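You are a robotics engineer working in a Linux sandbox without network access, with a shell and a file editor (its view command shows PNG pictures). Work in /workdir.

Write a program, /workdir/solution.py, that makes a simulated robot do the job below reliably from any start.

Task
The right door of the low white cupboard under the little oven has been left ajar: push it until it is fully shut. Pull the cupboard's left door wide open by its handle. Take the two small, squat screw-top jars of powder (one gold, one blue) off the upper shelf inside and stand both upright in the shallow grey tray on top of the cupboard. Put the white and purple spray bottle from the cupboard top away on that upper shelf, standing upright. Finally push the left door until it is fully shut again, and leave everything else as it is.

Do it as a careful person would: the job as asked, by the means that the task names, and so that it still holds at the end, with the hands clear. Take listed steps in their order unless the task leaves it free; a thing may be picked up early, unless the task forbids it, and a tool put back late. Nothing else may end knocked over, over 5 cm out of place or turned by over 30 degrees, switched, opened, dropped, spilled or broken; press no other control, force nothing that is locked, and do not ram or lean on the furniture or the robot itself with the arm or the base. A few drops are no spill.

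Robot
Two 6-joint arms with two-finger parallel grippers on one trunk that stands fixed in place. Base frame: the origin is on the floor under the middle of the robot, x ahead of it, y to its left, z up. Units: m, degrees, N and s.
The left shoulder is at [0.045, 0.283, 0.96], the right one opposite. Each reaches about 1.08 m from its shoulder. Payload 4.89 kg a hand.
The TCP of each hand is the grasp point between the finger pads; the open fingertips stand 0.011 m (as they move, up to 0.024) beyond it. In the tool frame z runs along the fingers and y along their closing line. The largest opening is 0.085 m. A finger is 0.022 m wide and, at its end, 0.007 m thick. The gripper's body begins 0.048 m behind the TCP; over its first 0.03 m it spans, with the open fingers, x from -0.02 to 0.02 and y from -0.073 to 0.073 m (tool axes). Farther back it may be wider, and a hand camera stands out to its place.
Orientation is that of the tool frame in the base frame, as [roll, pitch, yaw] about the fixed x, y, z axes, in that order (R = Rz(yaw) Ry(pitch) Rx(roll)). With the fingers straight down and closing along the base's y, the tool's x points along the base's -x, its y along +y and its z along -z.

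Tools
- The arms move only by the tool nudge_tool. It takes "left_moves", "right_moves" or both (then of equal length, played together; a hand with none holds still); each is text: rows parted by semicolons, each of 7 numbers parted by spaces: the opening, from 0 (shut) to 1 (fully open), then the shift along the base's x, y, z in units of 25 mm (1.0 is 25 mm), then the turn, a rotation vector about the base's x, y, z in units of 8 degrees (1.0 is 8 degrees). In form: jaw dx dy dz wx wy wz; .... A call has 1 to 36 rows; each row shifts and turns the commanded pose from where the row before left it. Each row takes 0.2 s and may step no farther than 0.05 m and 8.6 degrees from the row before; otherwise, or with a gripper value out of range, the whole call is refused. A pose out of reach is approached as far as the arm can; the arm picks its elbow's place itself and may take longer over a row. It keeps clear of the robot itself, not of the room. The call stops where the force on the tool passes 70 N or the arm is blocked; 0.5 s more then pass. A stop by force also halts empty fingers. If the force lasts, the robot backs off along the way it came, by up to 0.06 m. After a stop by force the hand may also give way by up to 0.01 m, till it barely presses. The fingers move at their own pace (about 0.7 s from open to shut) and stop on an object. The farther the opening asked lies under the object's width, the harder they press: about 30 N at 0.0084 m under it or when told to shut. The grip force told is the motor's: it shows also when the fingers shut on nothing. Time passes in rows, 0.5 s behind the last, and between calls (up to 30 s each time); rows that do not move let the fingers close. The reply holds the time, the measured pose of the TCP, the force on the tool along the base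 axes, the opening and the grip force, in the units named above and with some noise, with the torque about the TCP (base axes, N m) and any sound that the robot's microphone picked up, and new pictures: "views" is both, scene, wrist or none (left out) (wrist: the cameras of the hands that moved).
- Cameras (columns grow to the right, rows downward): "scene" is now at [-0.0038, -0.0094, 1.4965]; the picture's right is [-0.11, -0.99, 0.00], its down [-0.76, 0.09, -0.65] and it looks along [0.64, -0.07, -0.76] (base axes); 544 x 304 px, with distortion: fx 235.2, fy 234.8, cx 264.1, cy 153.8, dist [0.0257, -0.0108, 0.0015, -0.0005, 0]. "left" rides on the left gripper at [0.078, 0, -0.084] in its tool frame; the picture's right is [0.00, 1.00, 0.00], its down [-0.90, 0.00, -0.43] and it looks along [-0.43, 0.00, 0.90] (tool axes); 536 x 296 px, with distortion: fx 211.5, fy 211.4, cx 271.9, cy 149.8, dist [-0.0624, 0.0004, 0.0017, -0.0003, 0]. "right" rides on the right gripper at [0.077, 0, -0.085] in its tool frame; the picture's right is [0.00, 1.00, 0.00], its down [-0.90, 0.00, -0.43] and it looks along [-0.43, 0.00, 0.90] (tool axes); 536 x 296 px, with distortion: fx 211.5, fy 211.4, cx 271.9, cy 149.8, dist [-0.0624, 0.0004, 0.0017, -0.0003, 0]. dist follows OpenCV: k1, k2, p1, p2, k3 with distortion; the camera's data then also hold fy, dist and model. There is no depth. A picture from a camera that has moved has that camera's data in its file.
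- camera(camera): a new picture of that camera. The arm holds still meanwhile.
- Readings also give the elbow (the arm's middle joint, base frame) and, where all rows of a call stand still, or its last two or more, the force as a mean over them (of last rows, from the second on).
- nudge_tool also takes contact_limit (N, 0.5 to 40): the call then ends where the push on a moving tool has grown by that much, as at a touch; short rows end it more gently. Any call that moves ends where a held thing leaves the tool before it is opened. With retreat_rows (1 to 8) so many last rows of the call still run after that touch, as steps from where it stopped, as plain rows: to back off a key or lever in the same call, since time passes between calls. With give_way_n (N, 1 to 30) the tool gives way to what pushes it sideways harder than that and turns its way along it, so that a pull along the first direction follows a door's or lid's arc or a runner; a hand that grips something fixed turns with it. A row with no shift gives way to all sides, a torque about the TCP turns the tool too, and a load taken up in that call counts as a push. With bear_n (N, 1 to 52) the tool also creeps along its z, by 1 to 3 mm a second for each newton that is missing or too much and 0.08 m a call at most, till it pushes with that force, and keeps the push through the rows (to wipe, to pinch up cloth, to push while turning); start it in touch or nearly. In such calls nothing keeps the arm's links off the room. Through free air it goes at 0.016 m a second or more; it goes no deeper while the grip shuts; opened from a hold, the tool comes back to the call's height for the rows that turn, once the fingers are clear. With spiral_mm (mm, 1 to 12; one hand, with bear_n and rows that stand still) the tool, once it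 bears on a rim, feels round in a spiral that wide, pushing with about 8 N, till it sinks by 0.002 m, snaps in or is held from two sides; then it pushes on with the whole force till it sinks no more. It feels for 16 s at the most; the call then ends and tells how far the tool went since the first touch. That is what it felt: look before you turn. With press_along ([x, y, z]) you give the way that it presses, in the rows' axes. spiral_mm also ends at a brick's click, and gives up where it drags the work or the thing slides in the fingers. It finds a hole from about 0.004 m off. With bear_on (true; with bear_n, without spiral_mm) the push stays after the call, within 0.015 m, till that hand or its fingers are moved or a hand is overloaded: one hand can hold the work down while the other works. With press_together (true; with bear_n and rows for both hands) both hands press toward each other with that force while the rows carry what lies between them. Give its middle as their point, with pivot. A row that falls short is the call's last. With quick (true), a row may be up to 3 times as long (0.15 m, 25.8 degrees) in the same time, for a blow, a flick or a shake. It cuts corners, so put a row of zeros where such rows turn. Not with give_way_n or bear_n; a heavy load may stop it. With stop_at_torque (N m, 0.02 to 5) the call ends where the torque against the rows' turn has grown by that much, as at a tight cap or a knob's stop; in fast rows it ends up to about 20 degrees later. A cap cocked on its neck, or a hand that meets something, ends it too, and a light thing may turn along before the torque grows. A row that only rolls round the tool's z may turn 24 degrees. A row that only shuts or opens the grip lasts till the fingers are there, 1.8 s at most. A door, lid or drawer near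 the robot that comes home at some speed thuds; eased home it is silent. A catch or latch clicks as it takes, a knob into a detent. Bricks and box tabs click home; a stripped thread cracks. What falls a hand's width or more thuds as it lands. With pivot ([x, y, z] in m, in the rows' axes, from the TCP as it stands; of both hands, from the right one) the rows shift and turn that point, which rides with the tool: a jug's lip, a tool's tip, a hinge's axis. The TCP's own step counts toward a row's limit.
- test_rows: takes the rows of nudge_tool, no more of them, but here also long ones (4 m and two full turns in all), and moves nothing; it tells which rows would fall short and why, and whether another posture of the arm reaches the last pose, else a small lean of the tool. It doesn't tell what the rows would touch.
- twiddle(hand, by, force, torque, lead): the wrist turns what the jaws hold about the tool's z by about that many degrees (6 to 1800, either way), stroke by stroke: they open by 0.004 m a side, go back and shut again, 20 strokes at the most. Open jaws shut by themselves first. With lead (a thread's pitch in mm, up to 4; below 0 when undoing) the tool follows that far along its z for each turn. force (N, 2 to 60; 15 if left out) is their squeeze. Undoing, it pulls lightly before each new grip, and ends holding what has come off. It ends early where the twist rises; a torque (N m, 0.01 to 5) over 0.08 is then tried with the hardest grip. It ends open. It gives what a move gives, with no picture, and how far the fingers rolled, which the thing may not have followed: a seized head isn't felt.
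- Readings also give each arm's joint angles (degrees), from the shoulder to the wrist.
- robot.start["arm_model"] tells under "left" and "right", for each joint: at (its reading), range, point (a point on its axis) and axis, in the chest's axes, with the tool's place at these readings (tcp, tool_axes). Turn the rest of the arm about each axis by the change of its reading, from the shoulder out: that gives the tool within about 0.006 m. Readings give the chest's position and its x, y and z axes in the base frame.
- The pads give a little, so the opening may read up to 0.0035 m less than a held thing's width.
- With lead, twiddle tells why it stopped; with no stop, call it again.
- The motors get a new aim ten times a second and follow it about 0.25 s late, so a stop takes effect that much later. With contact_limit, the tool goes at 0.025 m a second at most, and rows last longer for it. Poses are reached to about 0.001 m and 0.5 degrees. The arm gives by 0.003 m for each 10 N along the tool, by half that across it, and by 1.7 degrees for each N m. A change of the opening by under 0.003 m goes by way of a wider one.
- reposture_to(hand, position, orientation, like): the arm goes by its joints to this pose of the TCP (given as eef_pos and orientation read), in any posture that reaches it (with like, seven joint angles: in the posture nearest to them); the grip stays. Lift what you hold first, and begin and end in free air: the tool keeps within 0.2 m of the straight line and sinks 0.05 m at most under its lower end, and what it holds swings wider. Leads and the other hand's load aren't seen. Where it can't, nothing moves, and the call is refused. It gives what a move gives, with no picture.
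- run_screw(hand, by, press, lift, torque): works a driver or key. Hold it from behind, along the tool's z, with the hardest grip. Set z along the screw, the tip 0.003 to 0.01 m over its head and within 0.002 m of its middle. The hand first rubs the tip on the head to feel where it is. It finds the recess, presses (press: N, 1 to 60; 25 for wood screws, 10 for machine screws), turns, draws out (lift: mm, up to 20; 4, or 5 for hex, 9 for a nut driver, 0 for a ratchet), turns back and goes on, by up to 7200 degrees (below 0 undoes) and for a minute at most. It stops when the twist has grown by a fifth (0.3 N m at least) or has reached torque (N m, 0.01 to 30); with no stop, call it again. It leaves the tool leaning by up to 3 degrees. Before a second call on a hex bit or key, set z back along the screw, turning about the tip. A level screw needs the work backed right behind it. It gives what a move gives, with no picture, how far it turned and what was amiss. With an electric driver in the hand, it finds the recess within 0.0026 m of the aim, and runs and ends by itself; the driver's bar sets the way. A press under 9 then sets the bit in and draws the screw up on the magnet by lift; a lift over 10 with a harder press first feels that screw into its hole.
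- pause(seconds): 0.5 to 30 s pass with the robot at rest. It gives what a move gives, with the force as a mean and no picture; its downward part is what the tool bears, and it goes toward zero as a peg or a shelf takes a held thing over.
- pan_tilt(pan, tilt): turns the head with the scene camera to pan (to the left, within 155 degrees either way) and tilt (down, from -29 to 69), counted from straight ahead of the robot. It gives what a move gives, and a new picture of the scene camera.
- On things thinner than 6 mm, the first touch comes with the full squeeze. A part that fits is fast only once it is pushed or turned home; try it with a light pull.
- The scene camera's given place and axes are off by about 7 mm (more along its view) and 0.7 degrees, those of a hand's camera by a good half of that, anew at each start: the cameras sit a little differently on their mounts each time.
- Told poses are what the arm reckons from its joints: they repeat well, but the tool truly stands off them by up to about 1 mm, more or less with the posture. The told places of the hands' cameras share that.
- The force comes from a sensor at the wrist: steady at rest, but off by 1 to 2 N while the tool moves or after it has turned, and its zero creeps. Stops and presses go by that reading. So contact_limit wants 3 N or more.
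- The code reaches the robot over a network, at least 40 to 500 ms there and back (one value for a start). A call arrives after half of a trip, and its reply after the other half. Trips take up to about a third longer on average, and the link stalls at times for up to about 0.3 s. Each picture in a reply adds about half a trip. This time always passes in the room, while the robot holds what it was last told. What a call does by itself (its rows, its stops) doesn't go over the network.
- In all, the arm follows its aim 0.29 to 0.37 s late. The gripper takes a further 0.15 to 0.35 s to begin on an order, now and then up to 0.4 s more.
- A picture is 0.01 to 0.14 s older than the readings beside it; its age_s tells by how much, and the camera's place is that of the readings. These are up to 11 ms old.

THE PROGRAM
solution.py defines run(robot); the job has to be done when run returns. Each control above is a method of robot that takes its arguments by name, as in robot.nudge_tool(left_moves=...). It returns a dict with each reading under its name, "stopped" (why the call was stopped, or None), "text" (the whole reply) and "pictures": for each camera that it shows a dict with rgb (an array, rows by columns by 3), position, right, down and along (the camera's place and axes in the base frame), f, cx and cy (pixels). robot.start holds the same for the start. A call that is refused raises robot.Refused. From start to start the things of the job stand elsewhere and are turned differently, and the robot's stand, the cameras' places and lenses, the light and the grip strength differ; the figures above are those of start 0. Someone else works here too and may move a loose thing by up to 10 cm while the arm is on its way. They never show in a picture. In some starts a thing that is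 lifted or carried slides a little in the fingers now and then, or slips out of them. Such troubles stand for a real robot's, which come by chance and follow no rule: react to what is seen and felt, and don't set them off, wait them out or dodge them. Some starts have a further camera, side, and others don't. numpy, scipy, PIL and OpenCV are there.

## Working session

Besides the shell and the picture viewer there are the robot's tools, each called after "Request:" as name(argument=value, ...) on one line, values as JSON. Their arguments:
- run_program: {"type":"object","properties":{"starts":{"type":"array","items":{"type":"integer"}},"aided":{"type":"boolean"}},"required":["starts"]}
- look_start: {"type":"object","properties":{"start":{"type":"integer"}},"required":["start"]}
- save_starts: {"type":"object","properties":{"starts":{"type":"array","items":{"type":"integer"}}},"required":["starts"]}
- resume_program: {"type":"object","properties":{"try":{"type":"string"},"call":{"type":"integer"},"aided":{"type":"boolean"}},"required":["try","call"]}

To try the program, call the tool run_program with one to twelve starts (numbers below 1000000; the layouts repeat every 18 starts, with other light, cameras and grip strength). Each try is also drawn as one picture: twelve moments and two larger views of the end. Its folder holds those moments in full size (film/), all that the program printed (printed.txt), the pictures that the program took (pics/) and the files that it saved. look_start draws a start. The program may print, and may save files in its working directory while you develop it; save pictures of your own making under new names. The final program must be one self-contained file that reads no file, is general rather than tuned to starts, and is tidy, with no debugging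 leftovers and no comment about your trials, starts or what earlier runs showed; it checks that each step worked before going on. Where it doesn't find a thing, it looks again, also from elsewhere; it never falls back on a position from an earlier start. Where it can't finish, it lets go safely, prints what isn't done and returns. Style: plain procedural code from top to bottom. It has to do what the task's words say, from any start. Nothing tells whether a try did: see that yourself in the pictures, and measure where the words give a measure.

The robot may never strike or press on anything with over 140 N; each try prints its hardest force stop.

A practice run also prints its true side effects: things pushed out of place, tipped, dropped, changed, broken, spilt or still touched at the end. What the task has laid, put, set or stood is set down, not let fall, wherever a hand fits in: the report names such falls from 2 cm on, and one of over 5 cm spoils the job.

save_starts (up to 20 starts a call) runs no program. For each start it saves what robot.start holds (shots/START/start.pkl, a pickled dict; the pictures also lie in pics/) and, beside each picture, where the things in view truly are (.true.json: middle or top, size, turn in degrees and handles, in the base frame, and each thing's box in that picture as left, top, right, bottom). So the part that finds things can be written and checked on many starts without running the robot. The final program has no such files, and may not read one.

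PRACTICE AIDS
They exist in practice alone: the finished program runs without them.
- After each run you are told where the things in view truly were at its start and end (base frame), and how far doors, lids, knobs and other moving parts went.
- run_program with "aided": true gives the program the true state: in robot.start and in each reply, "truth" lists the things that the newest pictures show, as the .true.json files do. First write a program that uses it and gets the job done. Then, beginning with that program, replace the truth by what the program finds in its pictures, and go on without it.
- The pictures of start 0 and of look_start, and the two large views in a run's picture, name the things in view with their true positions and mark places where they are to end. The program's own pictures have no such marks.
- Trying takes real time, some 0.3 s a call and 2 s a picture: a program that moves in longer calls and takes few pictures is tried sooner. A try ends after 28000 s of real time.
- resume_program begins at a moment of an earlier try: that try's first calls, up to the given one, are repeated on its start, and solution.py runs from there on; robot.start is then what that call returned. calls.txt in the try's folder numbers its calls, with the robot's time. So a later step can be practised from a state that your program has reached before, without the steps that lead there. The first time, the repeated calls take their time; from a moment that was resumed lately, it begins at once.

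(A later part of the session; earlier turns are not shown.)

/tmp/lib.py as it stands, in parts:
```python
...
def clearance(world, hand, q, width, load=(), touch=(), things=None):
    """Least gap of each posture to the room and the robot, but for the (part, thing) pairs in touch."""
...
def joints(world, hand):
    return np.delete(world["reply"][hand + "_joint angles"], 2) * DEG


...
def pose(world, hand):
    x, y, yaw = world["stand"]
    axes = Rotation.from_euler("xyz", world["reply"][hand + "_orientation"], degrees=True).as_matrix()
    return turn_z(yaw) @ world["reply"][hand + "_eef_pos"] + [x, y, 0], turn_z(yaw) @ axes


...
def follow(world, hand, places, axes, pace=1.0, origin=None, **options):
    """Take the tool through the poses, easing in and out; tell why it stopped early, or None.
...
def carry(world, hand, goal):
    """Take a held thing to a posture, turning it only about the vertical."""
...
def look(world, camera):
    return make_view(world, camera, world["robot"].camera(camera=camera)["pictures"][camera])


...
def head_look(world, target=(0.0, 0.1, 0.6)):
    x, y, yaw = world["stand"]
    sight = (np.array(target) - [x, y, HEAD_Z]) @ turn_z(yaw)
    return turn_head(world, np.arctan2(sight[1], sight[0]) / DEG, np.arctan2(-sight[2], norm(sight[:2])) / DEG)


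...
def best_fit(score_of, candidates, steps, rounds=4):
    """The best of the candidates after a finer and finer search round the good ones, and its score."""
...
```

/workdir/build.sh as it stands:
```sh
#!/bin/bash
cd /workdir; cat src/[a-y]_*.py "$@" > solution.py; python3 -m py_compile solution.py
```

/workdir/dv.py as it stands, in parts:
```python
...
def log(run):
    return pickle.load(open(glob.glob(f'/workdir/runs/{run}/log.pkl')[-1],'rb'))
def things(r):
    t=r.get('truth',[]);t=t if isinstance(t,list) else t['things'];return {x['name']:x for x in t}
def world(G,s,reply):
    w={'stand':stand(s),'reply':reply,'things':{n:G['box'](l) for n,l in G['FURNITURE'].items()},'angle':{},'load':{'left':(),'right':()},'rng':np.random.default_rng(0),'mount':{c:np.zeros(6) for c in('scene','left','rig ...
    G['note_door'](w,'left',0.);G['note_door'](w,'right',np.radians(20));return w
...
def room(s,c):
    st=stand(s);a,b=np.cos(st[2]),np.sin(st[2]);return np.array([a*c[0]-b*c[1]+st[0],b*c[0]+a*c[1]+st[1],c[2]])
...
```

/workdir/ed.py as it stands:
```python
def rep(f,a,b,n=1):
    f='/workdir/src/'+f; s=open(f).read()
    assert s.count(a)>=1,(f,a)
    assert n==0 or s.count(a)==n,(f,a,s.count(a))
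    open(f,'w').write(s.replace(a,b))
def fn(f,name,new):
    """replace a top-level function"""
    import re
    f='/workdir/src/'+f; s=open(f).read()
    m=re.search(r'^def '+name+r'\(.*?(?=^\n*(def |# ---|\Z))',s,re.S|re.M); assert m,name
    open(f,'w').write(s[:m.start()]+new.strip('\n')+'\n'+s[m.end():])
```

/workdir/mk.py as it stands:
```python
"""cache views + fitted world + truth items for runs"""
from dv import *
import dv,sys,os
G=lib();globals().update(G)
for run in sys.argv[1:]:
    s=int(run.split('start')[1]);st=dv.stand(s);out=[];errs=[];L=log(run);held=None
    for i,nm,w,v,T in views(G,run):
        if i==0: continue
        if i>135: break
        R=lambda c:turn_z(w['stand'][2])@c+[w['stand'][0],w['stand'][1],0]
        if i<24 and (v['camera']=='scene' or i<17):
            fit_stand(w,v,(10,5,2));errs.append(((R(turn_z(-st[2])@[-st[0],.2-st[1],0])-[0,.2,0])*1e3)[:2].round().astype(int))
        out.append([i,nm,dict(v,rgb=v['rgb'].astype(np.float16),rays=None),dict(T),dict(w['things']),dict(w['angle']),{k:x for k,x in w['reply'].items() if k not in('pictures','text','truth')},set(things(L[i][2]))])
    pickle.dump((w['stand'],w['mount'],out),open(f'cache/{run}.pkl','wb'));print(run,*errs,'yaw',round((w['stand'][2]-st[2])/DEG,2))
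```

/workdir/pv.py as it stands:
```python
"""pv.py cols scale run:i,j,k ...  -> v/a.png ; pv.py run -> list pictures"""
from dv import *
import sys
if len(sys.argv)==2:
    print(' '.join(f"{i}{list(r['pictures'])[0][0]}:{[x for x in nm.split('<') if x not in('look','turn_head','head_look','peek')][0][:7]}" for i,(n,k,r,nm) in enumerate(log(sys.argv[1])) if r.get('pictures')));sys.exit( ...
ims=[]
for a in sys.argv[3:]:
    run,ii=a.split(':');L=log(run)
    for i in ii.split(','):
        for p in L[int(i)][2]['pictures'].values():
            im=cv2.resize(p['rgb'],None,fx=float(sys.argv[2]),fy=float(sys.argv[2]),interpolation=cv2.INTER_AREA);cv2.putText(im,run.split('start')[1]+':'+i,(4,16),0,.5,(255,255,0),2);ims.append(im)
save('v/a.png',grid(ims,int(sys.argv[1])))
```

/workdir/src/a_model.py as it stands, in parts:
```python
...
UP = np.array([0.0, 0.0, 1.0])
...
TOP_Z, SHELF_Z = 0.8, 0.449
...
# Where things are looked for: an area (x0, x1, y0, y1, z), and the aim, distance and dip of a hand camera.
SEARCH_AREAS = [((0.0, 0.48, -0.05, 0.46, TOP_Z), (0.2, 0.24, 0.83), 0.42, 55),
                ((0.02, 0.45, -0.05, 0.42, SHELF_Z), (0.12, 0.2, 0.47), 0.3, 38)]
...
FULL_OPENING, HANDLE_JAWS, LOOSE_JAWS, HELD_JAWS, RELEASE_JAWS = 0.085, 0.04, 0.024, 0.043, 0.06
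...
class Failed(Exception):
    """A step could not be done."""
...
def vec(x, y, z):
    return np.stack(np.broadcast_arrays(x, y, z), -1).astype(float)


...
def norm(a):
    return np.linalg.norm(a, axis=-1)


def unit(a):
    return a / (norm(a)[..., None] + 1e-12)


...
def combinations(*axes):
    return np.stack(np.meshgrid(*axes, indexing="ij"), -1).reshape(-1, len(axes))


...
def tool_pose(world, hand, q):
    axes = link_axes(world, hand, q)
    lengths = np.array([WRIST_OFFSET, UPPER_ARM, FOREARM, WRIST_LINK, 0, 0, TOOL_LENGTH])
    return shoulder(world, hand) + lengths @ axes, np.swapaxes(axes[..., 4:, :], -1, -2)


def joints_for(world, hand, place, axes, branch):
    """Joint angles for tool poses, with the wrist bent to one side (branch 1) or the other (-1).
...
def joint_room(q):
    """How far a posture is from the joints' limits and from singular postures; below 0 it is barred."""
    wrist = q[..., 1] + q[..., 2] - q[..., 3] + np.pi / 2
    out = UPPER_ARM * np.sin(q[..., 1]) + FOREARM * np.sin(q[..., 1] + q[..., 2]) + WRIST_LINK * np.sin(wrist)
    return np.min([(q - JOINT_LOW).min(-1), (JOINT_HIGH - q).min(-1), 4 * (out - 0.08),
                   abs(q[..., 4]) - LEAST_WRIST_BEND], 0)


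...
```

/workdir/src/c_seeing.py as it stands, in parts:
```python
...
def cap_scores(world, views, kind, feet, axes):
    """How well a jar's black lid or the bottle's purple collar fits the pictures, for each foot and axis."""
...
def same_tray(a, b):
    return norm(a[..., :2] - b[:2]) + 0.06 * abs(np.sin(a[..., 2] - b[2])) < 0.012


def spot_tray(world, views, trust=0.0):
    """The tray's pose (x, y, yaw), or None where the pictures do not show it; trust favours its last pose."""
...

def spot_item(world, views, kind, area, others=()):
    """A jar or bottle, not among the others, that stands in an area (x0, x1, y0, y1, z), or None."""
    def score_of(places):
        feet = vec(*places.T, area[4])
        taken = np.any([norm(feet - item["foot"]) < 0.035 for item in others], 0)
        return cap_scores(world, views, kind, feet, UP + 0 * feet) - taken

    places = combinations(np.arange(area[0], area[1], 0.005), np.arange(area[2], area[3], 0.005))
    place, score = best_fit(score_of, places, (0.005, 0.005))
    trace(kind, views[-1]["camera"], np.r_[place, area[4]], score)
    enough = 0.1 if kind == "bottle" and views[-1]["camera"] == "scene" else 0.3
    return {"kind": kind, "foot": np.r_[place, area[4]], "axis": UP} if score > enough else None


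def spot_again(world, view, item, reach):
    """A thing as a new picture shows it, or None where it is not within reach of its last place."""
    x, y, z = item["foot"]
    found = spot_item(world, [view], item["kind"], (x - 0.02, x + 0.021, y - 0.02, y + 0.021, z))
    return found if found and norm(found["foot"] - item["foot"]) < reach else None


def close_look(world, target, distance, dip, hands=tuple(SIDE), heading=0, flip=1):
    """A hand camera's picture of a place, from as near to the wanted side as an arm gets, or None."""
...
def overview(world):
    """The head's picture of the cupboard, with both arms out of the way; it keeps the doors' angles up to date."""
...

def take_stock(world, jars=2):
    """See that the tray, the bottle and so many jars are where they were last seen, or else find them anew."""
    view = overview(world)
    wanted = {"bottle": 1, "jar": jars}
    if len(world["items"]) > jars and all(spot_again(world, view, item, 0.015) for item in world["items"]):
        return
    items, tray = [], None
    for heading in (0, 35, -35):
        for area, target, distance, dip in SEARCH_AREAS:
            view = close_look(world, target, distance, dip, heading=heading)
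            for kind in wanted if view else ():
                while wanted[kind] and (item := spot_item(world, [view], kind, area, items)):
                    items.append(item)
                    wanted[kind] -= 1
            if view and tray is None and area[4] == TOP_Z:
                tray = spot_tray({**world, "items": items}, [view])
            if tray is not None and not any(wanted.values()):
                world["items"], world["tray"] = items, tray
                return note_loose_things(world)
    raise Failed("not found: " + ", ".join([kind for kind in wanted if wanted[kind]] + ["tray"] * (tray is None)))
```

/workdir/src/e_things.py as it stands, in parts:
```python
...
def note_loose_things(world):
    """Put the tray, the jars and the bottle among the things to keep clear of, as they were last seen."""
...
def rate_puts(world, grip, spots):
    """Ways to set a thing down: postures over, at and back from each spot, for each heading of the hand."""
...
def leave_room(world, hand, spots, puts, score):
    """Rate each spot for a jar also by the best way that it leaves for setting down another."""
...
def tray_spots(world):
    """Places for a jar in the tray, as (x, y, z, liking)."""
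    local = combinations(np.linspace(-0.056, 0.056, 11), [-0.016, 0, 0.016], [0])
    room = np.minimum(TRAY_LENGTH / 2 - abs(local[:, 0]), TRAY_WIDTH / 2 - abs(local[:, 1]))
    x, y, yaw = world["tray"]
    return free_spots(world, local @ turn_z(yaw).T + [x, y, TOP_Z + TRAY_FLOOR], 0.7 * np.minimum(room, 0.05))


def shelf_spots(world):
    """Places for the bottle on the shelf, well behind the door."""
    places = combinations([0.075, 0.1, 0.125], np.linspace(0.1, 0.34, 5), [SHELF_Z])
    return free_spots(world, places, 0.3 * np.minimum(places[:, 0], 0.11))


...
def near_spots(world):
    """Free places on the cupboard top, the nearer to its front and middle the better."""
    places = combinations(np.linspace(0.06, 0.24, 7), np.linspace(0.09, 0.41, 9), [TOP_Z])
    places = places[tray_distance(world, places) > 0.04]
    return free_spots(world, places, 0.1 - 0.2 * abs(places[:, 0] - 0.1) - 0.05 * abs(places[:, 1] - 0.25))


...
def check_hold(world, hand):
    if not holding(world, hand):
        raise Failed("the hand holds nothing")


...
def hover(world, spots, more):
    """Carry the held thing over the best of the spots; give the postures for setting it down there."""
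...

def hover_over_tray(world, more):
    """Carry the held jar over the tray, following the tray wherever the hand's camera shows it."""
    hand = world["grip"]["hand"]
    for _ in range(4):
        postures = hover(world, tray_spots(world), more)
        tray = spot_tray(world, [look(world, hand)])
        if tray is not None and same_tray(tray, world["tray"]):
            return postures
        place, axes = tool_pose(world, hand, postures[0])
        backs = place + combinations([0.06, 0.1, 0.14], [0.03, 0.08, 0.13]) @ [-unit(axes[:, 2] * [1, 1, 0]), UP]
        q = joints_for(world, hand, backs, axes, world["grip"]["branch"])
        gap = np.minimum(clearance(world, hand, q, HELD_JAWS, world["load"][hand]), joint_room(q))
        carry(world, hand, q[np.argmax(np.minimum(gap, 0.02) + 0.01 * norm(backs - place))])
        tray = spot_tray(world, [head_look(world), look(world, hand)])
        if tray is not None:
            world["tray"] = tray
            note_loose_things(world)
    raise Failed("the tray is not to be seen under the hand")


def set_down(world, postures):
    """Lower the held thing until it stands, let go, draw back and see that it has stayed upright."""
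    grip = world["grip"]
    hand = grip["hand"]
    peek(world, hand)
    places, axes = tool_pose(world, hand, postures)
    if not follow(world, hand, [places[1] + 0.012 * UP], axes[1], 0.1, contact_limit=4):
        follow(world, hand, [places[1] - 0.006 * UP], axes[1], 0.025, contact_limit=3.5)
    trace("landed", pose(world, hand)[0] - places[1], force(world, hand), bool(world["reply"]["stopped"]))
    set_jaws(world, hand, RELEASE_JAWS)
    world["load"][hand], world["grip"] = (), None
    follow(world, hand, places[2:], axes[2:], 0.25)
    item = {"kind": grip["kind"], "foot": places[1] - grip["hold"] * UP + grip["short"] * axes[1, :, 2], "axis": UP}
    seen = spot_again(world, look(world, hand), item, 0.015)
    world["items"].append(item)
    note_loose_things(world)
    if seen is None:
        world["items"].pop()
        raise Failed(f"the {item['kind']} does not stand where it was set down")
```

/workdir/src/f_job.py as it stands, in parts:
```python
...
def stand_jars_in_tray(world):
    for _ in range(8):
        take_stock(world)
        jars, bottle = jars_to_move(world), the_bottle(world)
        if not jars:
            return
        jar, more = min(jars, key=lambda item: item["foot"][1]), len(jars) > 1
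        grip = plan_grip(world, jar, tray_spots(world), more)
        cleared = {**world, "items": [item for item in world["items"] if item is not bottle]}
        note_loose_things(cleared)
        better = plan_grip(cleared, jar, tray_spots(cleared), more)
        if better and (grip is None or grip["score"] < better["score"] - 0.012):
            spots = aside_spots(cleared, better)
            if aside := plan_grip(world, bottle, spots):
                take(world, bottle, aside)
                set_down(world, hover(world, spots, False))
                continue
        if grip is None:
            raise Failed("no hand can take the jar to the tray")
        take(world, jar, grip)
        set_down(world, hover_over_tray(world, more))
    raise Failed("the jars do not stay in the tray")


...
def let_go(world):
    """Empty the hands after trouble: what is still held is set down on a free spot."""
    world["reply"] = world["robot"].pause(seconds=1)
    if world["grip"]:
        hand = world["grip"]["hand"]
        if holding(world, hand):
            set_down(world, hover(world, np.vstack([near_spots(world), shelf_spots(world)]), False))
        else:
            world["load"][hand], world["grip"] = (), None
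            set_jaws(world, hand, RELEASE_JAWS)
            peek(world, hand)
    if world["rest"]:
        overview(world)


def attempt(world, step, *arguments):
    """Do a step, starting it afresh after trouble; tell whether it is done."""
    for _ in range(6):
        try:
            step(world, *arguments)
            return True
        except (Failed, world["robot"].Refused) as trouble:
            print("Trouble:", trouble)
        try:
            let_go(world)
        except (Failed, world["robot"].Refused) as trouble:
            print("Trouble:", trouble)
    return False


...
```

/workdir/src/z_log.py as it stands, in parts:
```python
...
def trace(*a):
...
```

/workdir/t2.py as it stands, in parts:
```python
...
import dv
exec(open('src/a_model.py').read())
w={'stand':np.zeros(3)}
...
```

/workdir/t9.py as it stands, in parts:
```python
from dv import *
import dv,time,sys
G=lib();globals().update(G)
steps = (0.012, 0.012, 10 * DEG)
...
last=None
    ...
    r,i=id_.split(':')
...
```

```bash
cd /workdir && python3 - <<'E'
from ed import *
fn('c_seeing.py','spot_item','''
def tray_in_place(world, view):
    tray = spot_tray(world, [view], trust=0.15)
    return tray is not None and same_tray(tray, world["tray"])


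def spot_item(world, view, kind, area, enough, others=()):
    """A jar or bottle, not among the others, that stands in an area (x0, x1, y0, y1, z), or None."""
    def score_of(places):
        feet = vec(*places.T, area[4])
        taken = np.any([norm(feet - item["foot"]) < 0.035 for item in others], 0)
        return cap_scores(world, [view], kind, feet, UP + 0 * feet) - taken

    places = combinations(np.arange(area[0], area[1], 0.005), np.arange(area[2], area[3], 0.005))
    place, score = best_fit(score_of, places, (0.005, 0.005))
    trace(kind, view["camera"], np.r_[place, area[4]], score)
    return {"kind": kind, "foot": np.r_[place, area[4]], "axis": UP} if score > enough else None
''')
fn('c_seeing.py','spot_again','''
def spot_again(world, view, item, reach):
    """A thing as a new picture shows it, or None where it is not within reach of its last place."""
    x, y, z = item["foot"]
    enough = 0.1 if item["kind"] == "bottle" and view["camera"] == "scene" else 0.25
    found = spot_item(world, view, item["kind"], (x - 0.02, x + 0.021, y - 0.02, y + 0.021, z), enough)
    return found if found and norm(found["foot"] - item["foot"]) < reach else None
''')
fn('c_seeing.py','take_stock','''
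def take_stock(world, jars=2):
    """See that the tray, the bottle and so many jars are where they were last seen, or else find them anew."""
    view = overview(world)
    if (len(world["items"]) > jars and all(spot_again(world, view, item, 0.015) for item in world["items"])
            and tray_in_place(world, view)):
        return
    wanted, items, tray = {"bottle": 1, "jar": jars}, [], None
    for heading in (0, 35, -35):
        for area, target, distance, dip in SEARCH_AREAS if jars else SEARCH_AREAS[:1]:
            view = close_look(world, target, distance, dip, heading=heading)
            for kind in wanted if view else ():
                while wanted[kind] and (item := spot_item(world, view, kind, area, 0.38, items)):
                    items.append(item)
                    wanted[kind] -= 1
            if view and tray is None and area[4] == TOP_Z:
                tray = spot_tray({**world, "items": items}, [view])
            if tray is not None and not any(wanted.values()):
                world["items"], world["tray"] = items, tray
                return note_loose_things(world)
    raise Failed("not found: " + ", ".join([kind for kind in wanted if wanted[kind]] + ["tray"] * (tray is None)))
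''')
rep('a_model.py','((0.0, 0.48, -0.05, 0.46, TOP_Z)','((0.025, 0.48, -0.05, 0.445, TOP_Z)')
fn('e_things.py','hover','''
def plan_put(world, spots, more=False):
    """The postures for setting the held thing down on the best of the spots."""
    grip = world["grip"]
    puts, score = rate_puts(world, grip, spots)
    score = leave_room(world, grip["hand"], spots, puts, score) if more else score
    change = abs(puts[..., 0, :] - joints(world, grip["hand"]))
    score = score - 0.002 * change[..., 4:].sum(-1) - (change[..., 5] > np.pi)
    if score.max(initial=-1) < -0.5:
        raise Failed(f"there is no room to set the {grip['kind']} down")
    return puts.reshape(-1, 4, 6)[np.argmax(score)]


def bring(world, posture):
    carry(world, world["grip"]["hand"], posture)
    check_hold(world, world["grip"]["hand"])
''')
fn('e_things.py','hover_over_tray','''
def vantage(world, posture):
    """A posture farther back and higher up, from which the hand's camera sees more of what lies under the hand."""
    hand = world["grip"]["hand"]
    place, axes = tool_pose(world, hand, posture)
    backs = place + combinations([0, 0.06, 0.1, 0.14], [0.03, 0.08, 0.13]) @ [-unit(axes[:, 2] * [1, 1, 0]), UP]
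    q = joints_for(world, hand, backs, axes, world["grip"]["branch"])
    gap = np.minimum(clearance(world, hand, q, HELD_JAWS, world["load"][hand]), joint_room(q))
    return q[np.argmax(np.minimum(gap, 0.02) + 0.01 * norm(backs - place))]
''')
s=open('src/e_things.py').read().rstrip('\n')+'''


def put_on(world, spots):
    postures = plan_put(world, spots)
    bring(world, postures[0])
    set_down(world, postures)


def put_in_tray(world, more):
    """Stand the held jar in the tray, following the tray wherever the hand's camera shows it."""
    hand = world["grip"]["hand"]
    doubted = False
    for _ in range(5):
        postures = plan_put(world, tray_spots(world), more)
        bring(world, vantage(world, postures[0]))
        views = [look(world, hand)]
        tray = spot_tray(world, views, trust=0.05)
        if tray is not None and same_tray(tray, world["tray"]):
            bring(world, postures[0])
            if doubted or tray_in_place(world, look(world, hand)):
                return set_down(world, postures)
            doubted = True
        elif (tray := spot_tray(world, views + [head_look(world)])) is not None:
            world["tray"], doubted = tray, False
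            note_loose_things(world)
    raise Failed("the tray is not to be seen under the hand")


'''
open('src/e_things.py','w').write(s)
rep('e_things.py','''    follow(world, hand, places[2:], axes[2:], 0.25)''','''    follow(world, hand, places[2:] + UP * max(pose(world, hand)[0][2] - places[2, 2], 0), axes[2:], 0.25)''')
rep('f_job.py','set_down(world, hover(world, spots, False))','put_on(world, spots)',2)
rep('f_job.py','set_down(world, hover_over_tray(world, more))','put_in_tray(world, more)')
rep('f_job.py','set_down(world, hover(world, np.vstack([near_spots(world), shelf_spots(world)]), False))','put_on(world, np.vstack([near_spots(world), shelf_spots(world)]))')
rep('f_job.py','for _ in range(6):\n        try:','for _ in range(2):\n        try:')
E
./build.sh src/z_log.py
```

```text
(no output)
```

Request:
run_program(starts=[10,18,19,20,24,25,26,27], aided=true)

```text
start 10: the program ran to its end; ended at 389 s after 117 calls; force stops 0; side effects: none; picture: runs/011_start10/film.png
truly, at the start (base frame, m): right cupboard door middle [0.773, -0.565, 0.441], turned to 20.0 degrees (shut 0.0, open 108.0); left cupboard door middle [0.851, -0.106, 0.441], turned to 0.0 degrees (shut 0.0, open 108.0); drying tray middle [1.04, -0.209, 0.811], turned -67.0 degrees; mould release spray middle [1.088, 0.006, 0.87], turned 35.0 degrees; top cupboard shelf top [1.099, -0.33, 0.449], turned -90.0 degrees; cordless glue gun middle [0.603, 0.345, 0.766], turned -70.0 degrees; glue gun trigger middle [0.61, 0.353, 0.766], turned to -0.0 degrees (shut 0.0, open 20.0)
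truly, at the end (base frame, m): right cupboard door middle [0.851, -0.554, 0.441], turned to -0.0 degrees (shut 0.0, open 108.0); left cupboard door middle [0.618, 0.126, 0.441], turned to 94.3 degrees (shut 0.0, open 108.0); jar of gold mica middle [1.049, -0.229, 0.825], turned -107.0 degrees; drying tray middle [1.04, -0.209, 0.811], turned -67.0 degrees; jar of blue mica middle [1.021, -0.17, 0.825], turned -108.0 degrees; mould release spray middle [1.088, 0.006, 0.87], turned 35.0 degrees; top cupboard shelf top [1.099, -0.33, 0.449], turned -90.0 degrees
truly, parts that move: right cupboard door turns from 0 (shut) to 108 (open) degrees: 20 at the start, 0 to 20 on the way, -0 at the end; left cupboard door turns from 0 (shut) to 108 (open) degrees: 0 at the start, 0 to 94.3 on the way, 94.3 at the end; glue gun trigger turns from 0 (shut) to 20 (open) degrees: -0 at the start, -0 to -0 on the way, -0 at the end; clay oven door turns from 0 (shut) to 88 (open) degrees: -0 at the start, -0 to -0 on the way, -0 at the end; spray button slides from 0 (shut) to 7 (open) mm: -0 at the start, -0 to -0 on the way, -0 at the end; clay oven timer dial turns from 0 (shut) to 270 (open) degrees: 0 at the start, 0 to 0 on the way, 0 at the end; clay oven temperature dial turns from 0 (shut) to 270 (open) degrees: 0 at the start, 0 to 0 on the way, 0 at the end; top steel cabinet drawer slides from 0 (shut) to 315 (open) mm: 0 at the start, 0 to 0 on the way, 0 at the end
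Trouble: the bottle is no longer where it was
Trouble: the bottle is no longer where it was
Not done: put the bottle on the shelf; shut the left door
  #cpu 46

start 18: the program ran to its end; ended at 241 s after 66 calls; force stops 0; side effects: none; picture: runs/011_start18/film.png
truly, at the start (base frame, m): right cupboard door middle [0.674, -0.365, 0.441], turned to 20.0 degrees (shut 0.0, open 108.0); left cupboard door middle [0.751, 0.094, 0.441], turned to 0.0 degrees (shut 0.0, open 108.0); drying tray middle [0.986, 0.245, 0.811], turned -103.0 degrees; mould release spray middle [0.8, 0.236, 0.87], turned 46.0 degrees; spray button middle [0.8, 0.236, 0.954], slid to -0.0 (shut 0.0, open 0.007); cordless glue gun middle [0.503, 0.545, 0.766], turned -70.0 degrees; glue gun trigger middle [0.51, 0.553, 0.766], turned to -0.0 degrees (shut 0.0, open 20.0); clay oven door middle [0.852, -0.301, 0.943], turned to -0.0 degrees (shut 0.0, open 88.0)
truly, at the end (base frame, m): right cupboard door middle [0.751, -0.354, 0.441], turned to -0.0 degrees (shut 0.0, open 108.0); left cupboard door middle [0.518, 0.331, 0.441], turned to 95.3 degrees (shut 0.0, open 108.0); drying tray middle [0.986, 0.245, 0.811], turned -103.0 degrees; mould release spray middle [0.8, 0.236, 0.87], turned 46.0 degrees; top cupboard shelf top [0.999, -0.13, 0.449], turned -90.0 degrees
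truly, parts that move: right cupboard door turns from 0 (shut) to 108 (open) degrees: 20 at the start, 0 to 20 on the way, -0 at the end; left cupboard door turns from 0 (shut) to 108 (open) degrees: 0 at the start, 0 to 95.4 on the way, 95.3 at the end; spray button slides from 0 (shut) to 7 (open) mm: -0 at the start, -0 to -0 on the way, -0 at the end; glue gun trigger turns from 0 (shut) to 20 (open) degrees: -0 at the start, -0 to -0 on the way, -0 at the end; clay oven door turns from 0 (shut) to 88 (open) degrees: -0 at the start, -0 to -0 on the way, -0 at the end; clay oven timer dial turns from 0 (shut) to 270 (open) degrees: 0 at the start, 0 to 0 on the way, 0 at the end; clay oven temperature dial turns from 0 (shut) to 270 (open) degrees: 0 at the start, 0 to 0 on the way, 0 at the end; top steel cabinet drawer slides from 0 (shut) to 315 (open) mm: 0 at the start, 0 to 0 on the way, 0 at the end
Trouble: no hand can take the jar to the tray
Trouble: no hand can take the jar to the tray
Not done: stand both jars in the tray; put the bottle on the shelf; shut the left door
  #cpu 28

start 19: the program ran to its end; ended at 596 s after 177 calls; force stops 0; side effects: none; picture: runs/011_start19/film.png
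truly, at the start (base frame, m): right cupboard door middle [0.724, -0.215, 0.441], turned to 20.0 degrees (shut 0.0, open 108.0); left cupboard door middle [0.801, 0.244, 0.441], turned to 0.0 degrees (shut 0.0, open 108.0); drying tray middle [1.118, 0.31, 0.811], turned 22.0 degrees; mould release spray middle [0.948, 0.235, 0.87], turned 173.0 degrees; top cupboard shelf top [1.049, 0.02, 0.449], turned -90.0 degrees; clay oven door middle [0.902, -0.152, 0.943], turned to -0.0 degrees (shut 0.0, open 88.0); cordless glue gun middle [0.553, 0.695, 0.766], turned -70.0 degrees; glue gun trigger middle [0.56, 0.703, 0.766], turned to -0.0 degrees (shut 0.0, open 20.0); spray button middle [0.948, 0.235, 0.954], slid to -0.0 (shut 0.0, open 0.007)
truly, at the end (base frame, m): right cupboard door middle [0.801, -0.204, 0.441], turned to -0.0 degrees (shut 0.0, open 108.0); left cupboard door middle [0.801, 0.244, 0.441], turned to -0.0 degrees (shut 0.0, open 108.0); jar of gold mica middle [1.119, 0.313, 0.825], turned -90.0 degrees; drying tray middle [1.118, 0.31, 0.811], turned 22.0 degrees; jar of blue mica middle [1.066, 0.291, 0.825], turned -90.0 degrees; mould release spray middle [0.919, 0.181, 0.519], turned -167.0 degrees
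truly, parts that move: right cupboard door turns from 0 (shut) to 108 (open) degrees: 20 at the start, 0 to 20 on the way, -0 at the end; left cupboard door turns from 0 (shut) to 108 (open) degrees: 0 at the start, 0 to 93.8 on the way, -0 at the end; clay oven door turns from 0 (shut) to 88 (open) degrees: -0 at the start, -0 to -0 on the way, -0 at the end; glue gun trigger turns from 0 (shut) to 20 (open) degrees: -0 at the start, -0 to -0 on the way, -0 at the end; spray button slides from 0 (shut) to 7 (open) mm: -0 at the start, -0 to -0 on the way, -0 at the end; clay oven timer dial turns from 0 (shut) to 270 (open) degrees: 0 at the start, 0 to 0 on the way, 0 at the end; clay oven temperature dial turns from 0 (shut) to 270 (open) degrees: 0 at the start, 0 to 0 on the way, 0 at the end; top steel cabinet drawer slides from 0 (shut) to 315 (open) mm: 0 at the start, 0 to 0 on the way, 0 at the end
Done.
  #cpu 67

start 20: the program ran to its end; ended at 432 s after 132 calls; force stops 0; side effects: none; picture: runs/011_start20/film.png
truly, at the start (base frame, m): right cupboard door middle [0.805, 0.502, 0.441], turned to 20.0 degrees (shut 0.0, open 108.0); left cupboard door middle [0.535, 0.881, 0.441], turned to 0.0 degrees (shut 0.0, open 108.0); drying tray middle [0.671, 0.947, 0.811], turned 101.0 degrees; mould release spray middle [0.589, 1.082, 0.87], turned 176.0 degrees
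truly, at the end (base frame, m): right cupboard door middle [0.852, 0.564, 0.441], turned to -0.0 degrees (shut 0.0, open 108.0); left cupboard door middle [0.535, 0.881, 0.441], turned to -0.0 degrees (shut 0.0, open 108.0); jar of gold mica middle [0.66, 0.982, 0.825], turned -38.0 degrees; drying tray middle [0.671, 0.947, 0.811], turned 101.0 degrees; jar of blue mica middle [0.674, 0.914, 0.825], turned -51.0 degrees; mould release spray middle [0.661, 0.919, 0.519], turned 163.0 degrees; top cupboard shelf top [0.869, 0.898, 0.449], turned -45.0 degrees
truly, parts that move: right cupboard door turns from 0 (shut) to 108 (open) degrees: 20 at the start, 0 to 20 on the way, -0 at the end; left cupboard door turns from 0 (shut) to 108 (open) degrees: 0 at the start, 0 to 94.8 on the way, -0 at the end; spray button slides from 0 (shut) to 7 (open) mm: -0 at the start, -0 to -0 on the way, -0 at the end; clay oven door turns from 0 (shut) to 88 (open) degrees: -0 at the start, -0 to -0 on the way, -0 at the end; clay oven timer dial turns from 0 (shut) to 270 (open) degrees: 0 at the start, 0 to 0 on the way, 0 at the end; clay oven temperature dial turns from 0 (shut) to 270 (open) degrees: 0 at the start, 0 to 0 on the way, 0 at the end; glue gun trigger turns from 0 (shut) to 20 (open) degrees: -0 at the start, -0 to -0 on the way, -0 at the end; top steel cabinet drawer slides from 0 (shut) to 315 (open) mm: 0 at the start, 0 to 0 on the way, 0 at the end
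Done.
  #cpu 53

start 24: the program ran to its end; ended at 521 s after 152 calls; force stops 0; side effects: none; picture: runs/011_start24/film.png
truly, at the start (base frame, m): right cupboard door middle [0.724, -0.315, 0.441], turned to 20.0 degrees (shut 0.0, open 108.0); left cupboard door middle [0.801, 0.144, 0.441], turned to 0.0 degrees (shut 0.0, open 108.0); drying tray middle [1.059, 0.16, 0.811], turned -57.0 degrees; mould release spray middle [0.884, 0.2, 0.87], turned 52.0 degrees; top cupboard shelf top [1.049, -0.08, 0.449], turned -90.0 degrees; spray button middle [0.884, 0.2, 0.954], slid to -0.0 (shut 0.0, open 0.007); clay oven door middle [0.902, -0.252, 0.943], turned to -0.0 degrees (shut 0.0, open 88.0); cordless glue gun middle [0.553, 0.595, 0.766], turned -70.0 degrees; glue gun trigger middle [0.56, 0.603, 0.766], turned to -0.0 degrees (shut 0.0, open 20.0)
truly, at the end (base frame, m): right cupboard door middle [0.801, -0.304, 0.441], turned to -0.0 degrees (shut 0.0, open 108.0); left cupboard door middle [0.801, 0.144, 0.441], turned to -0.0 degrees (shut 0.0, open 108.0); jar of gold mica middle [1.07, 0.143, 0.825], turned -96.0 degrees; drying tray middle [1.059, 0.16, 0.811], turned -57.0 degrees; jar of blue mica middle [1.035, 0.198, 0.825], turned -144.0 degrees; mould release spray middle [0.896, 0.079, 0.519], turned 46.0 degrees; top cupboard shelf top [1.049, -0.08, 0.449], turned -90.0 degrees
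truly, parts that move: right cupboard door turns from 0 (shut) to 108 (open) degrees: 20 at the start, 0 to 20 on the way, -0 at the end; left cupboard door turns from 0 (shut) to 108 (open) degrees: 0 at the start, 0 to 94.4 on the way, -0 at the end; spray button slides from 0 (shut) to 7 (open) mm: -0 at the start, -0 to -0 on the way, -0 at the end; clay oven door turns from 0 (shut) to 88 (open) degrees: -0 at the start, -0 to -0 on the way, -0 at the end; glue gun trigger turns from 0 (shut) to 20 (open) degrees: -0 at the start, -0 to -0 on the way, -0 at the end; clay oven timer dial turns from 0 (shut) to 270 (open) degrees: 0 at the start, 0 to 0 on the way, 0 at the end; clay oven temperature dial turns from 0 (shut) to 270 (open) degrees: 0 at the start, 0 to 0 on the way, 0 at the end; top steel cabinet drawer slides from 0 (shut) to 315 (open) mm: 0 at the start, 0 to 0 on the way, 0 at the end
Trouble: no hand can take the jar to the tray
Done.
  #cpu 62

start 25: the program ran to its end; ended at 466 s after 140 calls; force stops 0; side effects: none; picture: runs/011_start25/film.png
truly, at the start (base frame, m): right cupboard door middle [0.724, -0.315, 0.441], turned to 20.0 degrees (shut 0.0, open 108.0); left cupboard door middle [0.801, 0.144, 0.441], turned to 0.0 degrees (shut 0.0, open 108.0); drying tray middle [0.941, 0.194, 0.811], turned 164.0 degrees; mould release spray middle [0.953, 0.312, 0.87], turned -109.0 degrees; top cupboard shelf top [1.049, -0.08, 0.449], turned -90.0 degrees; spray button middle [0.953, 0.312, 0.954], slid to -0.0 (shut 0.0, open 0.007); cordless glue gun middle [0.553, 0.595, 0.766], turned -70.0 degrees; degasser vent valve middle [0.994, 0.617, 1.046], turned to 90.0 degrees (shut 0.0, open 90.0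); glue gun trigger middle [0.56, 0.603, 0.766], turned to -0.0 degrees (shut 0.0, open 20.0); clay oven door middle [0.902, -0.252, 0.943], turned to -0.0 degrees (shut 0.0, open 88.0)
truly, at the end (base frame, m): right cupboard door middle [0.801, -0.304, 0.441], turned to -0.0 degrees (shut 0.0, open 108.0); left cupboard door middle [0.801, 0.144, 0.441], turned to -0.0 degrees (shut 0.0, open 108.0); drying tray middle [0.941, 0.194, 0.811], turned 164.0 degrees; jar of blue mica middle [0.885, 0.211, 0.825], turned -102.0 degrees; mould release spray middle [0.893, 0.022, 0.519], turned -115.0 degrees; top cupboard shelf top [1.049, -0.08, 0.449], turned -90.0 degrees
truly, parts that move: right cupboard door turns from 0 (shut) to 108 (open) degrees: 20 at the start, 0 to 20 on the way, -0 at the end; left cupboard door turns from 0 (shut) to 108 (open) degrees: 0 at the start, 0 to 94.1 on the way, -0 at the end; spray button slides from 0 (shut) to 7 (open) mm: -0 at the start, -0 to -0 on the way, -0 at the end; degasser vent valve turns from 0 (shut) to 90 (open) degrees: 90 at the start, 90 to 90 on the way, 90 at the end; glue gun trigger turns from 0 (shut) to 20 (open) degrees: -0 at the start, -0 to -0 on the way, -0 at the end; clay oven door turns from 0 (shut) to 88 (open) degrees: -0 at the start, -0 to -0 on the way, -0 at the end; clay oven timer dial turns from 0 (shut) to 270 (open) degrees: 0 at the start, 0 to 0 on the way, 0 at the end; clay oven temperature dial turns from 0 (shut) to 270 (open) degrees: 0 at the start, 0 to 0 on the way, 0 at the end
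Done.
  #cpu 51

start 26: the program ran to its end; ended at 444 s after 131 calls; force stops 0; side effects: none; picture: runs/011_start26/film.png
truly, at the start (base frame, m): right cupboard door middle [0.624, -0.365, 0.441], turned to 20.0 degrees (shut 0.0, open 108.0); left cupboard door middle [0.701, 0.094, 0.441], turned to 0.0 degrees (shut 0.0, open 108.0); drying tray middle [0.905, 0.032, 0.811], turned -36.0 degrees; mould release spray middle [0.783, 0.189, 0.87], turned 129.0 degrees; top cupboard shelf top [0.949, -0.13, 0.449], turned -90.0 degrees; clay oven door middle [0.802, -0.301, 0.943], turned to -0.0 degrees (shut 0.0, open 88.0); spray button middle [0.783, 0.189, 0.954], slid to -0.0 (shut 0.0, open 0.007); clay oven timer dial middle [0.788, -0.522, 0.894], turned to 0.0 degrees (shut 0.0, open 270.0); cordless glue gun middle [0.453, 0.545, 0.766], turned -70.0 degrees
truly, at the end (base frame, m): right cupboard door middle [0.701, -0.354, 0.441], turned to -0.0 degrees (shut 0.0, open 108.0); left cupboard door middle [0.701, 0.094, 0.441], turned to -0.0 degrees (shut 0.0, open 108.0); jar of gold mica middle [0.933, 0.012, 0.825], turned -66.0 degrees; drying tray middle [0.905, 0.032, 0.811], turned -36.0 degrees; jar of blue mica middle [0.878, 0.053, 0.825], turned -120.0 degrees; mould release spray middle [0.794, 0.089, 0.519], turned 123.0 degrees; top cupboard shelf top [0.949, -0.13, 0.449], turned -90.0 degrees
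truly, parts that move: right cupboard door turns from 0 (shut) to 108 (open) degrees: 20 at the start, 0 to 20 on the way, -0 at the end; left cupboard door turns from 0 (shut) to 108 (open) degrees: 0 at the start, 0 to 95 on the way, -0 at the end; clay oven door turns from 0 (shut) to 88 (open) degrees: -0 at the start, -0 to -0 on the way, -0 at the end; spray button slides from 0 (shut) to 7 (open) mm: -0 at the start, -0 to -0 on the way, -0 at the end; clay oven timer dial turns from 0 (shut) to 270 (open) degrees: 0 at the start, 0 to 0 on the way, 0 at the end; clay oven temperature dial turns from 0 (shut) to 270 (open) degrees: 0 at the start, 0 to 0 on the way, 0 at the end; glue gun trigger turns from 0 (shut) to 20 (open) degrees: -0 at the start, -0 to -0 on the way, -0 at the end; top steel cabinet drawer slides from 0 (shut) to 315 (open) mm: 0 at the start, 0 to 0 on the way, 0 at the end
Done.
  #cpu 54

start 27: the program ran to its end; ended at 520 s after 158 calls; force stops 0; side effects: none; picture: runs/011_start27/film.png
truly, at the start (base frame, m): right cupboard door middle [0.724, -0.315, 0.441], turned to 20.0 degrees (shut 0.0, open 108.0); left cupboard door middle [0.801, 0.144, 0.441], turned to 0.0 degrees (shut 0.0, open 108.0); drying tray middle [1.08, 0.201, 0.811], turned 158.0 degrees; mould release spray middle [0.851, 0.316, 0.87], turned 82.0 degrees; top cupboard shelf top [1.049, -0.08, 0.449], turned -90.0 degrees; spray button middle [0.851, 0.316, 0.954], slid to -0.0 (shut 0.0, open 0.007); clay oven door middle [0.902, -0.252, 0.943], turned to -0.0 degrees (shut 0.0, open 88.0); cordless glue gun middle [0.553, 0.595, 0.766], turned -70.0 degrees; glue gun trigger middle [0.56, 0.603, 0.766], turned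 to -0.0 degrees (shut 0.0, open 20.0)
truly, at the end (base frame, m): right cupboard door middle [0.801, -0.304, 0.441], turned to -0.0 degrees (shut 0.0, open 108.0); left cupboard door middle [0.801, 0.144, 0.441], turned to -0.0 degrees (shut 0.0, open 108.0); drying tray middle [1.08, 0.201, 0.811], turned 158.0 degrees; jar of blue mica middle [1.03, 0.207, 0.825], turned -114.0 degrees; mould release spray middle [0.892, 0.079, 0.519], turned 70.0 degrees; top cupboard shelf top [1.049, -0.08, 0.449], turned -90.0 degrees
truly, parts that move: right cupboard door turns from 0 (shut) to 108 (open) degrees: 20 at the start, 0 to 20 on the way, -0 at the end; left cupboard door turns from 0 (shut) to 108 (open) degrees: 0 at the start, 0 to 94.3 on the way, -0 at the end; spray button slides from 0 (shut) to 7 (open) mm: -0 at the start, -0 to -0 on the way, -0 at the end; clay oven door turns from 0 (shut) to 88 (open) degrees: -0 at the start, -0 to -0 on the way, -0 at the end; glue gun trigger turns from 0 (shut) to 20 (open) degrees: -0 at the start, -0 to -0 on the way, -0 at the end; clay oven timer dial turns from 0 (shut) to 270 (open) degrees: 0 at the start, 0 to 0 on the way, 0 at the end; clay oven temperature dial turns from 0 (shut) to 270 (open) degrees: 0 at the start, 0 to 0 on the way, 0 at the end; top steel cabinet drawer slides from 0 (shut) to 315 (open) mm: 0 at the start, 0 to 0 on the way, 0 at the end
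Trouble: no hand can take the jar to the tray
Done.
  #cpu 55
```

```bash
cd /workdir && cat > ev.py <<'E'
"""events in aided runs: things moved while not held, slides in the hand"""
from dv import *
import dv,sys,os
from scipy.spatial.transform import Rotation as Ro
N={'mould release spray':'B','jar of gold mica':'G','jar of blue mica':'U','drying tray':'T'}
for d in sorted(sum([glob.glob('runs/'+p) for p in sys.argv[1:]],[])):
    run=d[5:];L=log(run);s=int(run.split('start')[1]);last={};o=[];rep=None;held={};since=None
    for i,(n,k,r,nm) in enumerate(L):
        if 'left_eef_pos' in r: rep=r
        H=[h for h in('left','right') if .02<rep[h+'_gripper_width']<.05 and rep[h+'_finger_force']>5]
        if r.get('heard') not in (None,'click'): o.append(f"{i}:{r['heard']}")
        for name,t in things(r).items():
            if name not in N: continue
            c=np.array(t['centre']);h=[h for h in H if np.linalg.norm(c-rep[h+'_eef_pos'])<(.09 if N[name]=='B' else .035) and N[name]!='T']
            if h:
                R=Ro.from_euler('xyz',rep[h[0]+'_orientation'],degrees=True).as_matrix();e=(c-rep[h[0]+'_eef_pos'])@R
                if held.get(name) is not None and np.linalg.norm(e-held[name])>.003: o.append(f"{i}:{N[name]} slid {((e-held[name])*1e3).round().astype(int)} w{rep[h[0]+'_gripper_width']*1e3:.0f}")
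                held[name]=e
            else:
                if name in last and held.get(name) is None and np.linalg.norm(c-last[name][1])>.008: o.append(f"{last[name][0]}-{i}:{N[name]} moved {room(s,last[name][1]).round(2)}->{room(s,c).round(2)}")
                held[name]=None
            last[name]=(i,c)
    print(run,*o,sep=' | ')
E
python3 ev.py '011*' '010*' '005*' '004*'; tail -n 12 runs/011_start10/trace.txt; tail -n 14 runs/011_start18/trace.txt; grep -h -E "take|landed" runs/011_start{19,24,27}/trace.txt
```

```text
004_start12
004_start2
004_start3
005_start1
005_start12
005_start16
005_start3
010_start10 | 218:U slid [-2  0 -3] w40 | 220:U slid [-3  0 -3] w40 | 235:U slid [-2  0 -4] w40
010_start21
010_start40 | 108:B slid [-36  -1   8] w43
010_start59
011_start10
011_start18
011_start19
011_start20
011_start24
011_start25
011_start26 | 108:B slid [-7  0  1] w43
011_start27
98 right door 0.0
99 left door 94.5
99 right door 0.0
102 bottle left [0.246 0.337 0.8  ] 0.531
102 jar left [0.209 0.101 0.8  ] 0.588
102 jar left [0.182 0.16  0.8  ] 0.578
102 tray [0.066 0.096 0.393] 0.275 0.0
110 tray [0.196 0.121 1.985] 0.541 0.0
110 take bottle left 1 -1 26.0 0.024 0.174
114 bottle left [0.236 0.341 0.8  ] 0.339
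117 left door 94.25
117 right door 0.0
55 right door 0.0
56 left door 95.25
56 right door 0.0
56 bottle scene [0.054 0.366 0.8  ] 0.421
56 jar scene [0.046 0.26  0.449] 0.615
56 jar scene [0.045 0.159 0.449] 0.625
56 tray [0.246 0.379 1.244] 0.37 0.15
58 bottle left [0.057 0.365 0.8  ] 0.492
58 jar left [0.096 0.404 0.8  ] 0.197
58 tray [0.244 0.376 1.342] 0.406 0.0
62 jar right [0.048 0.26  0.449] 0.62
62 jar right [0.049 0.161 0.449] 0.62
66 left door 95.25
66 right door 0.0
47 take bottle left -1 1 20.0 0.0 0.115
61 landed [ 0.001 -0.001 -0.   ] [0.5 0.5 0.3] True
68 take jar left 1 1 39.0 0.0 0.095
84 landed [-0.    -0.     0.002] [0.3 0.5 1.5] True
89 take jar left 1 1 54.0 0.0 0.1
104 landed [ 0.    -0.     0.002] [0.9 0.5 0.7] True
134 take bottle left -1 1 12.0 0.0 0.129
148 landed [ 0. -0. -0.] [ 0.5 -0.1  0.4] True
59 take bottle left 1 1 26.0 0.0 0.116
71 landed [ 0.001  0.    -0.   ] [0.001 0.4   0.4  ] True
76 take jar left 1 1 45.0 0.0 0.108
91 landed [-0.     0.     0.002] [ 0.396 -1.701  0.8  ] True
96 take jar left 1 -1 54.0 0.0 0.097
111 landed [-0.     0.001  0.001] [ 0.699 -0.502 -0.4  ] True
117 take bottle left -1 1 4.0 0.0 0.117
132 landed [ 0. -0.  0.] [ 1.1   -0.003 -0.2  ] True
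61 take bottle left -1 1 12.0 0.0 0.119
75 landed [-0.  0. -0.] [ 0.2 -0.1  0.7] True
82 take jar left 1 1 45.0 0.0 0.104
98 landed [ 0.    -0.     0.002] [ 0.6   -0.101  0.7  ] True
103 take jar left 1 1 45.0 0.0 0.091
118 landed [ 0.    -0.     0.002] [-0.1  0.2  0.9] True
124 take bottle left -1 1 12.0 0.0 0.127
138 landed [ 0.001 -0.    -0.   ] [ 0.4   -0.101  0.7  ] True
```

```bash
cd /workdir && sed -i 's/if i>135: break/if i>160: break/' mk.py && python3 mk.py 011_start10 011_start18 011_start19 011_start20 011_start24 011_start25 011_start26 011_start27; python3 t9.py '011*'; python3 pv.py 3 0.9 011_start10:102,114 011_start18:58
```

```text
011_start10 [-5  5] [0 3] [1 3] [1 1] [1 1] [1 1] [1 1] [1 1] [1 1] yaw -0.05
011_start18 [ 5 -4] [ 4 -4] [-7 -3] [-1 -2] [ 0 -1] [0 0] [ 0 -1] [ 0 -1] [ 0 -1] yaw 0.03
011_start19 [5 9] [8 6] [9 5] [4 4] [0 0] [ 0 -1] [ 0 -1] [ 0 -1] [ 0 -1] yaw -0.08
011_start20 [1 3] [2 6] [1 7] [ 1 -1] [ 2 -1] [2 0] [2 0] yaw -0.09
011_start24 [4 3] [5 1] [ 4 -1] [0 5] [1 0] [1 0] [1 1] [1 1] yaw -0.12
011_start25 [-15 -18] [-15 -20] [-15 -21] [-8 -9] [-1 -1] [-1 -1] [-1 -1] [ 0 -1] [ 0 -1] yaw -0.2
011_start26 [-1  8] [0 7] [0 7] [-2  5] [-1  2] [-1  1] [-1  1] [-1  1] [-1  2] yaw -0.19
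011_start27 [ 4 -2] [ 4 -1] [ 4 -1] [2 0] [-1 -1] [-1  0] [-1  0] yaw -0.16

 10 |25 2 59/29|47 2 59/27|61j 2 69/44|63j 2 67/55|81j 3 63/43|83j 3 67/52|102 2 35/28|110 4 53/38
 18 |24 2 40/29|48 2 40/28|58 2 40/29
 19 |25 2 60/33|45 2 61/33|79j 2 69/39|81j 2 58/40|112 2 51/35|116 2 52/33|121 0 39/34|125 2 51/37|129 2 51/35|134 0 45/34|158 2 50/35
 20 |31 4 68/31|56 4 68/32
 24 |27 3 58/34|52 2 56/33|86j 3 69/46|88j 7 38/41!|106j 2 59/35|108j 3 75/45
 25 |26 3 61/32|53 2 64/45|99 4 52/38|103 2 53/33|127 2 52/39
 26 |25 0 66/32|49 0 69/40|63j 2 70/52|65j 22 35/35!|67j 0 69/52|86j 3 68/52|88j 5 52/48!
 27 |28 4 58/26|55 4 60/28|93j 0 74/55|95j 3 61/48|113j 2 57/48|115j 3 62/48
```

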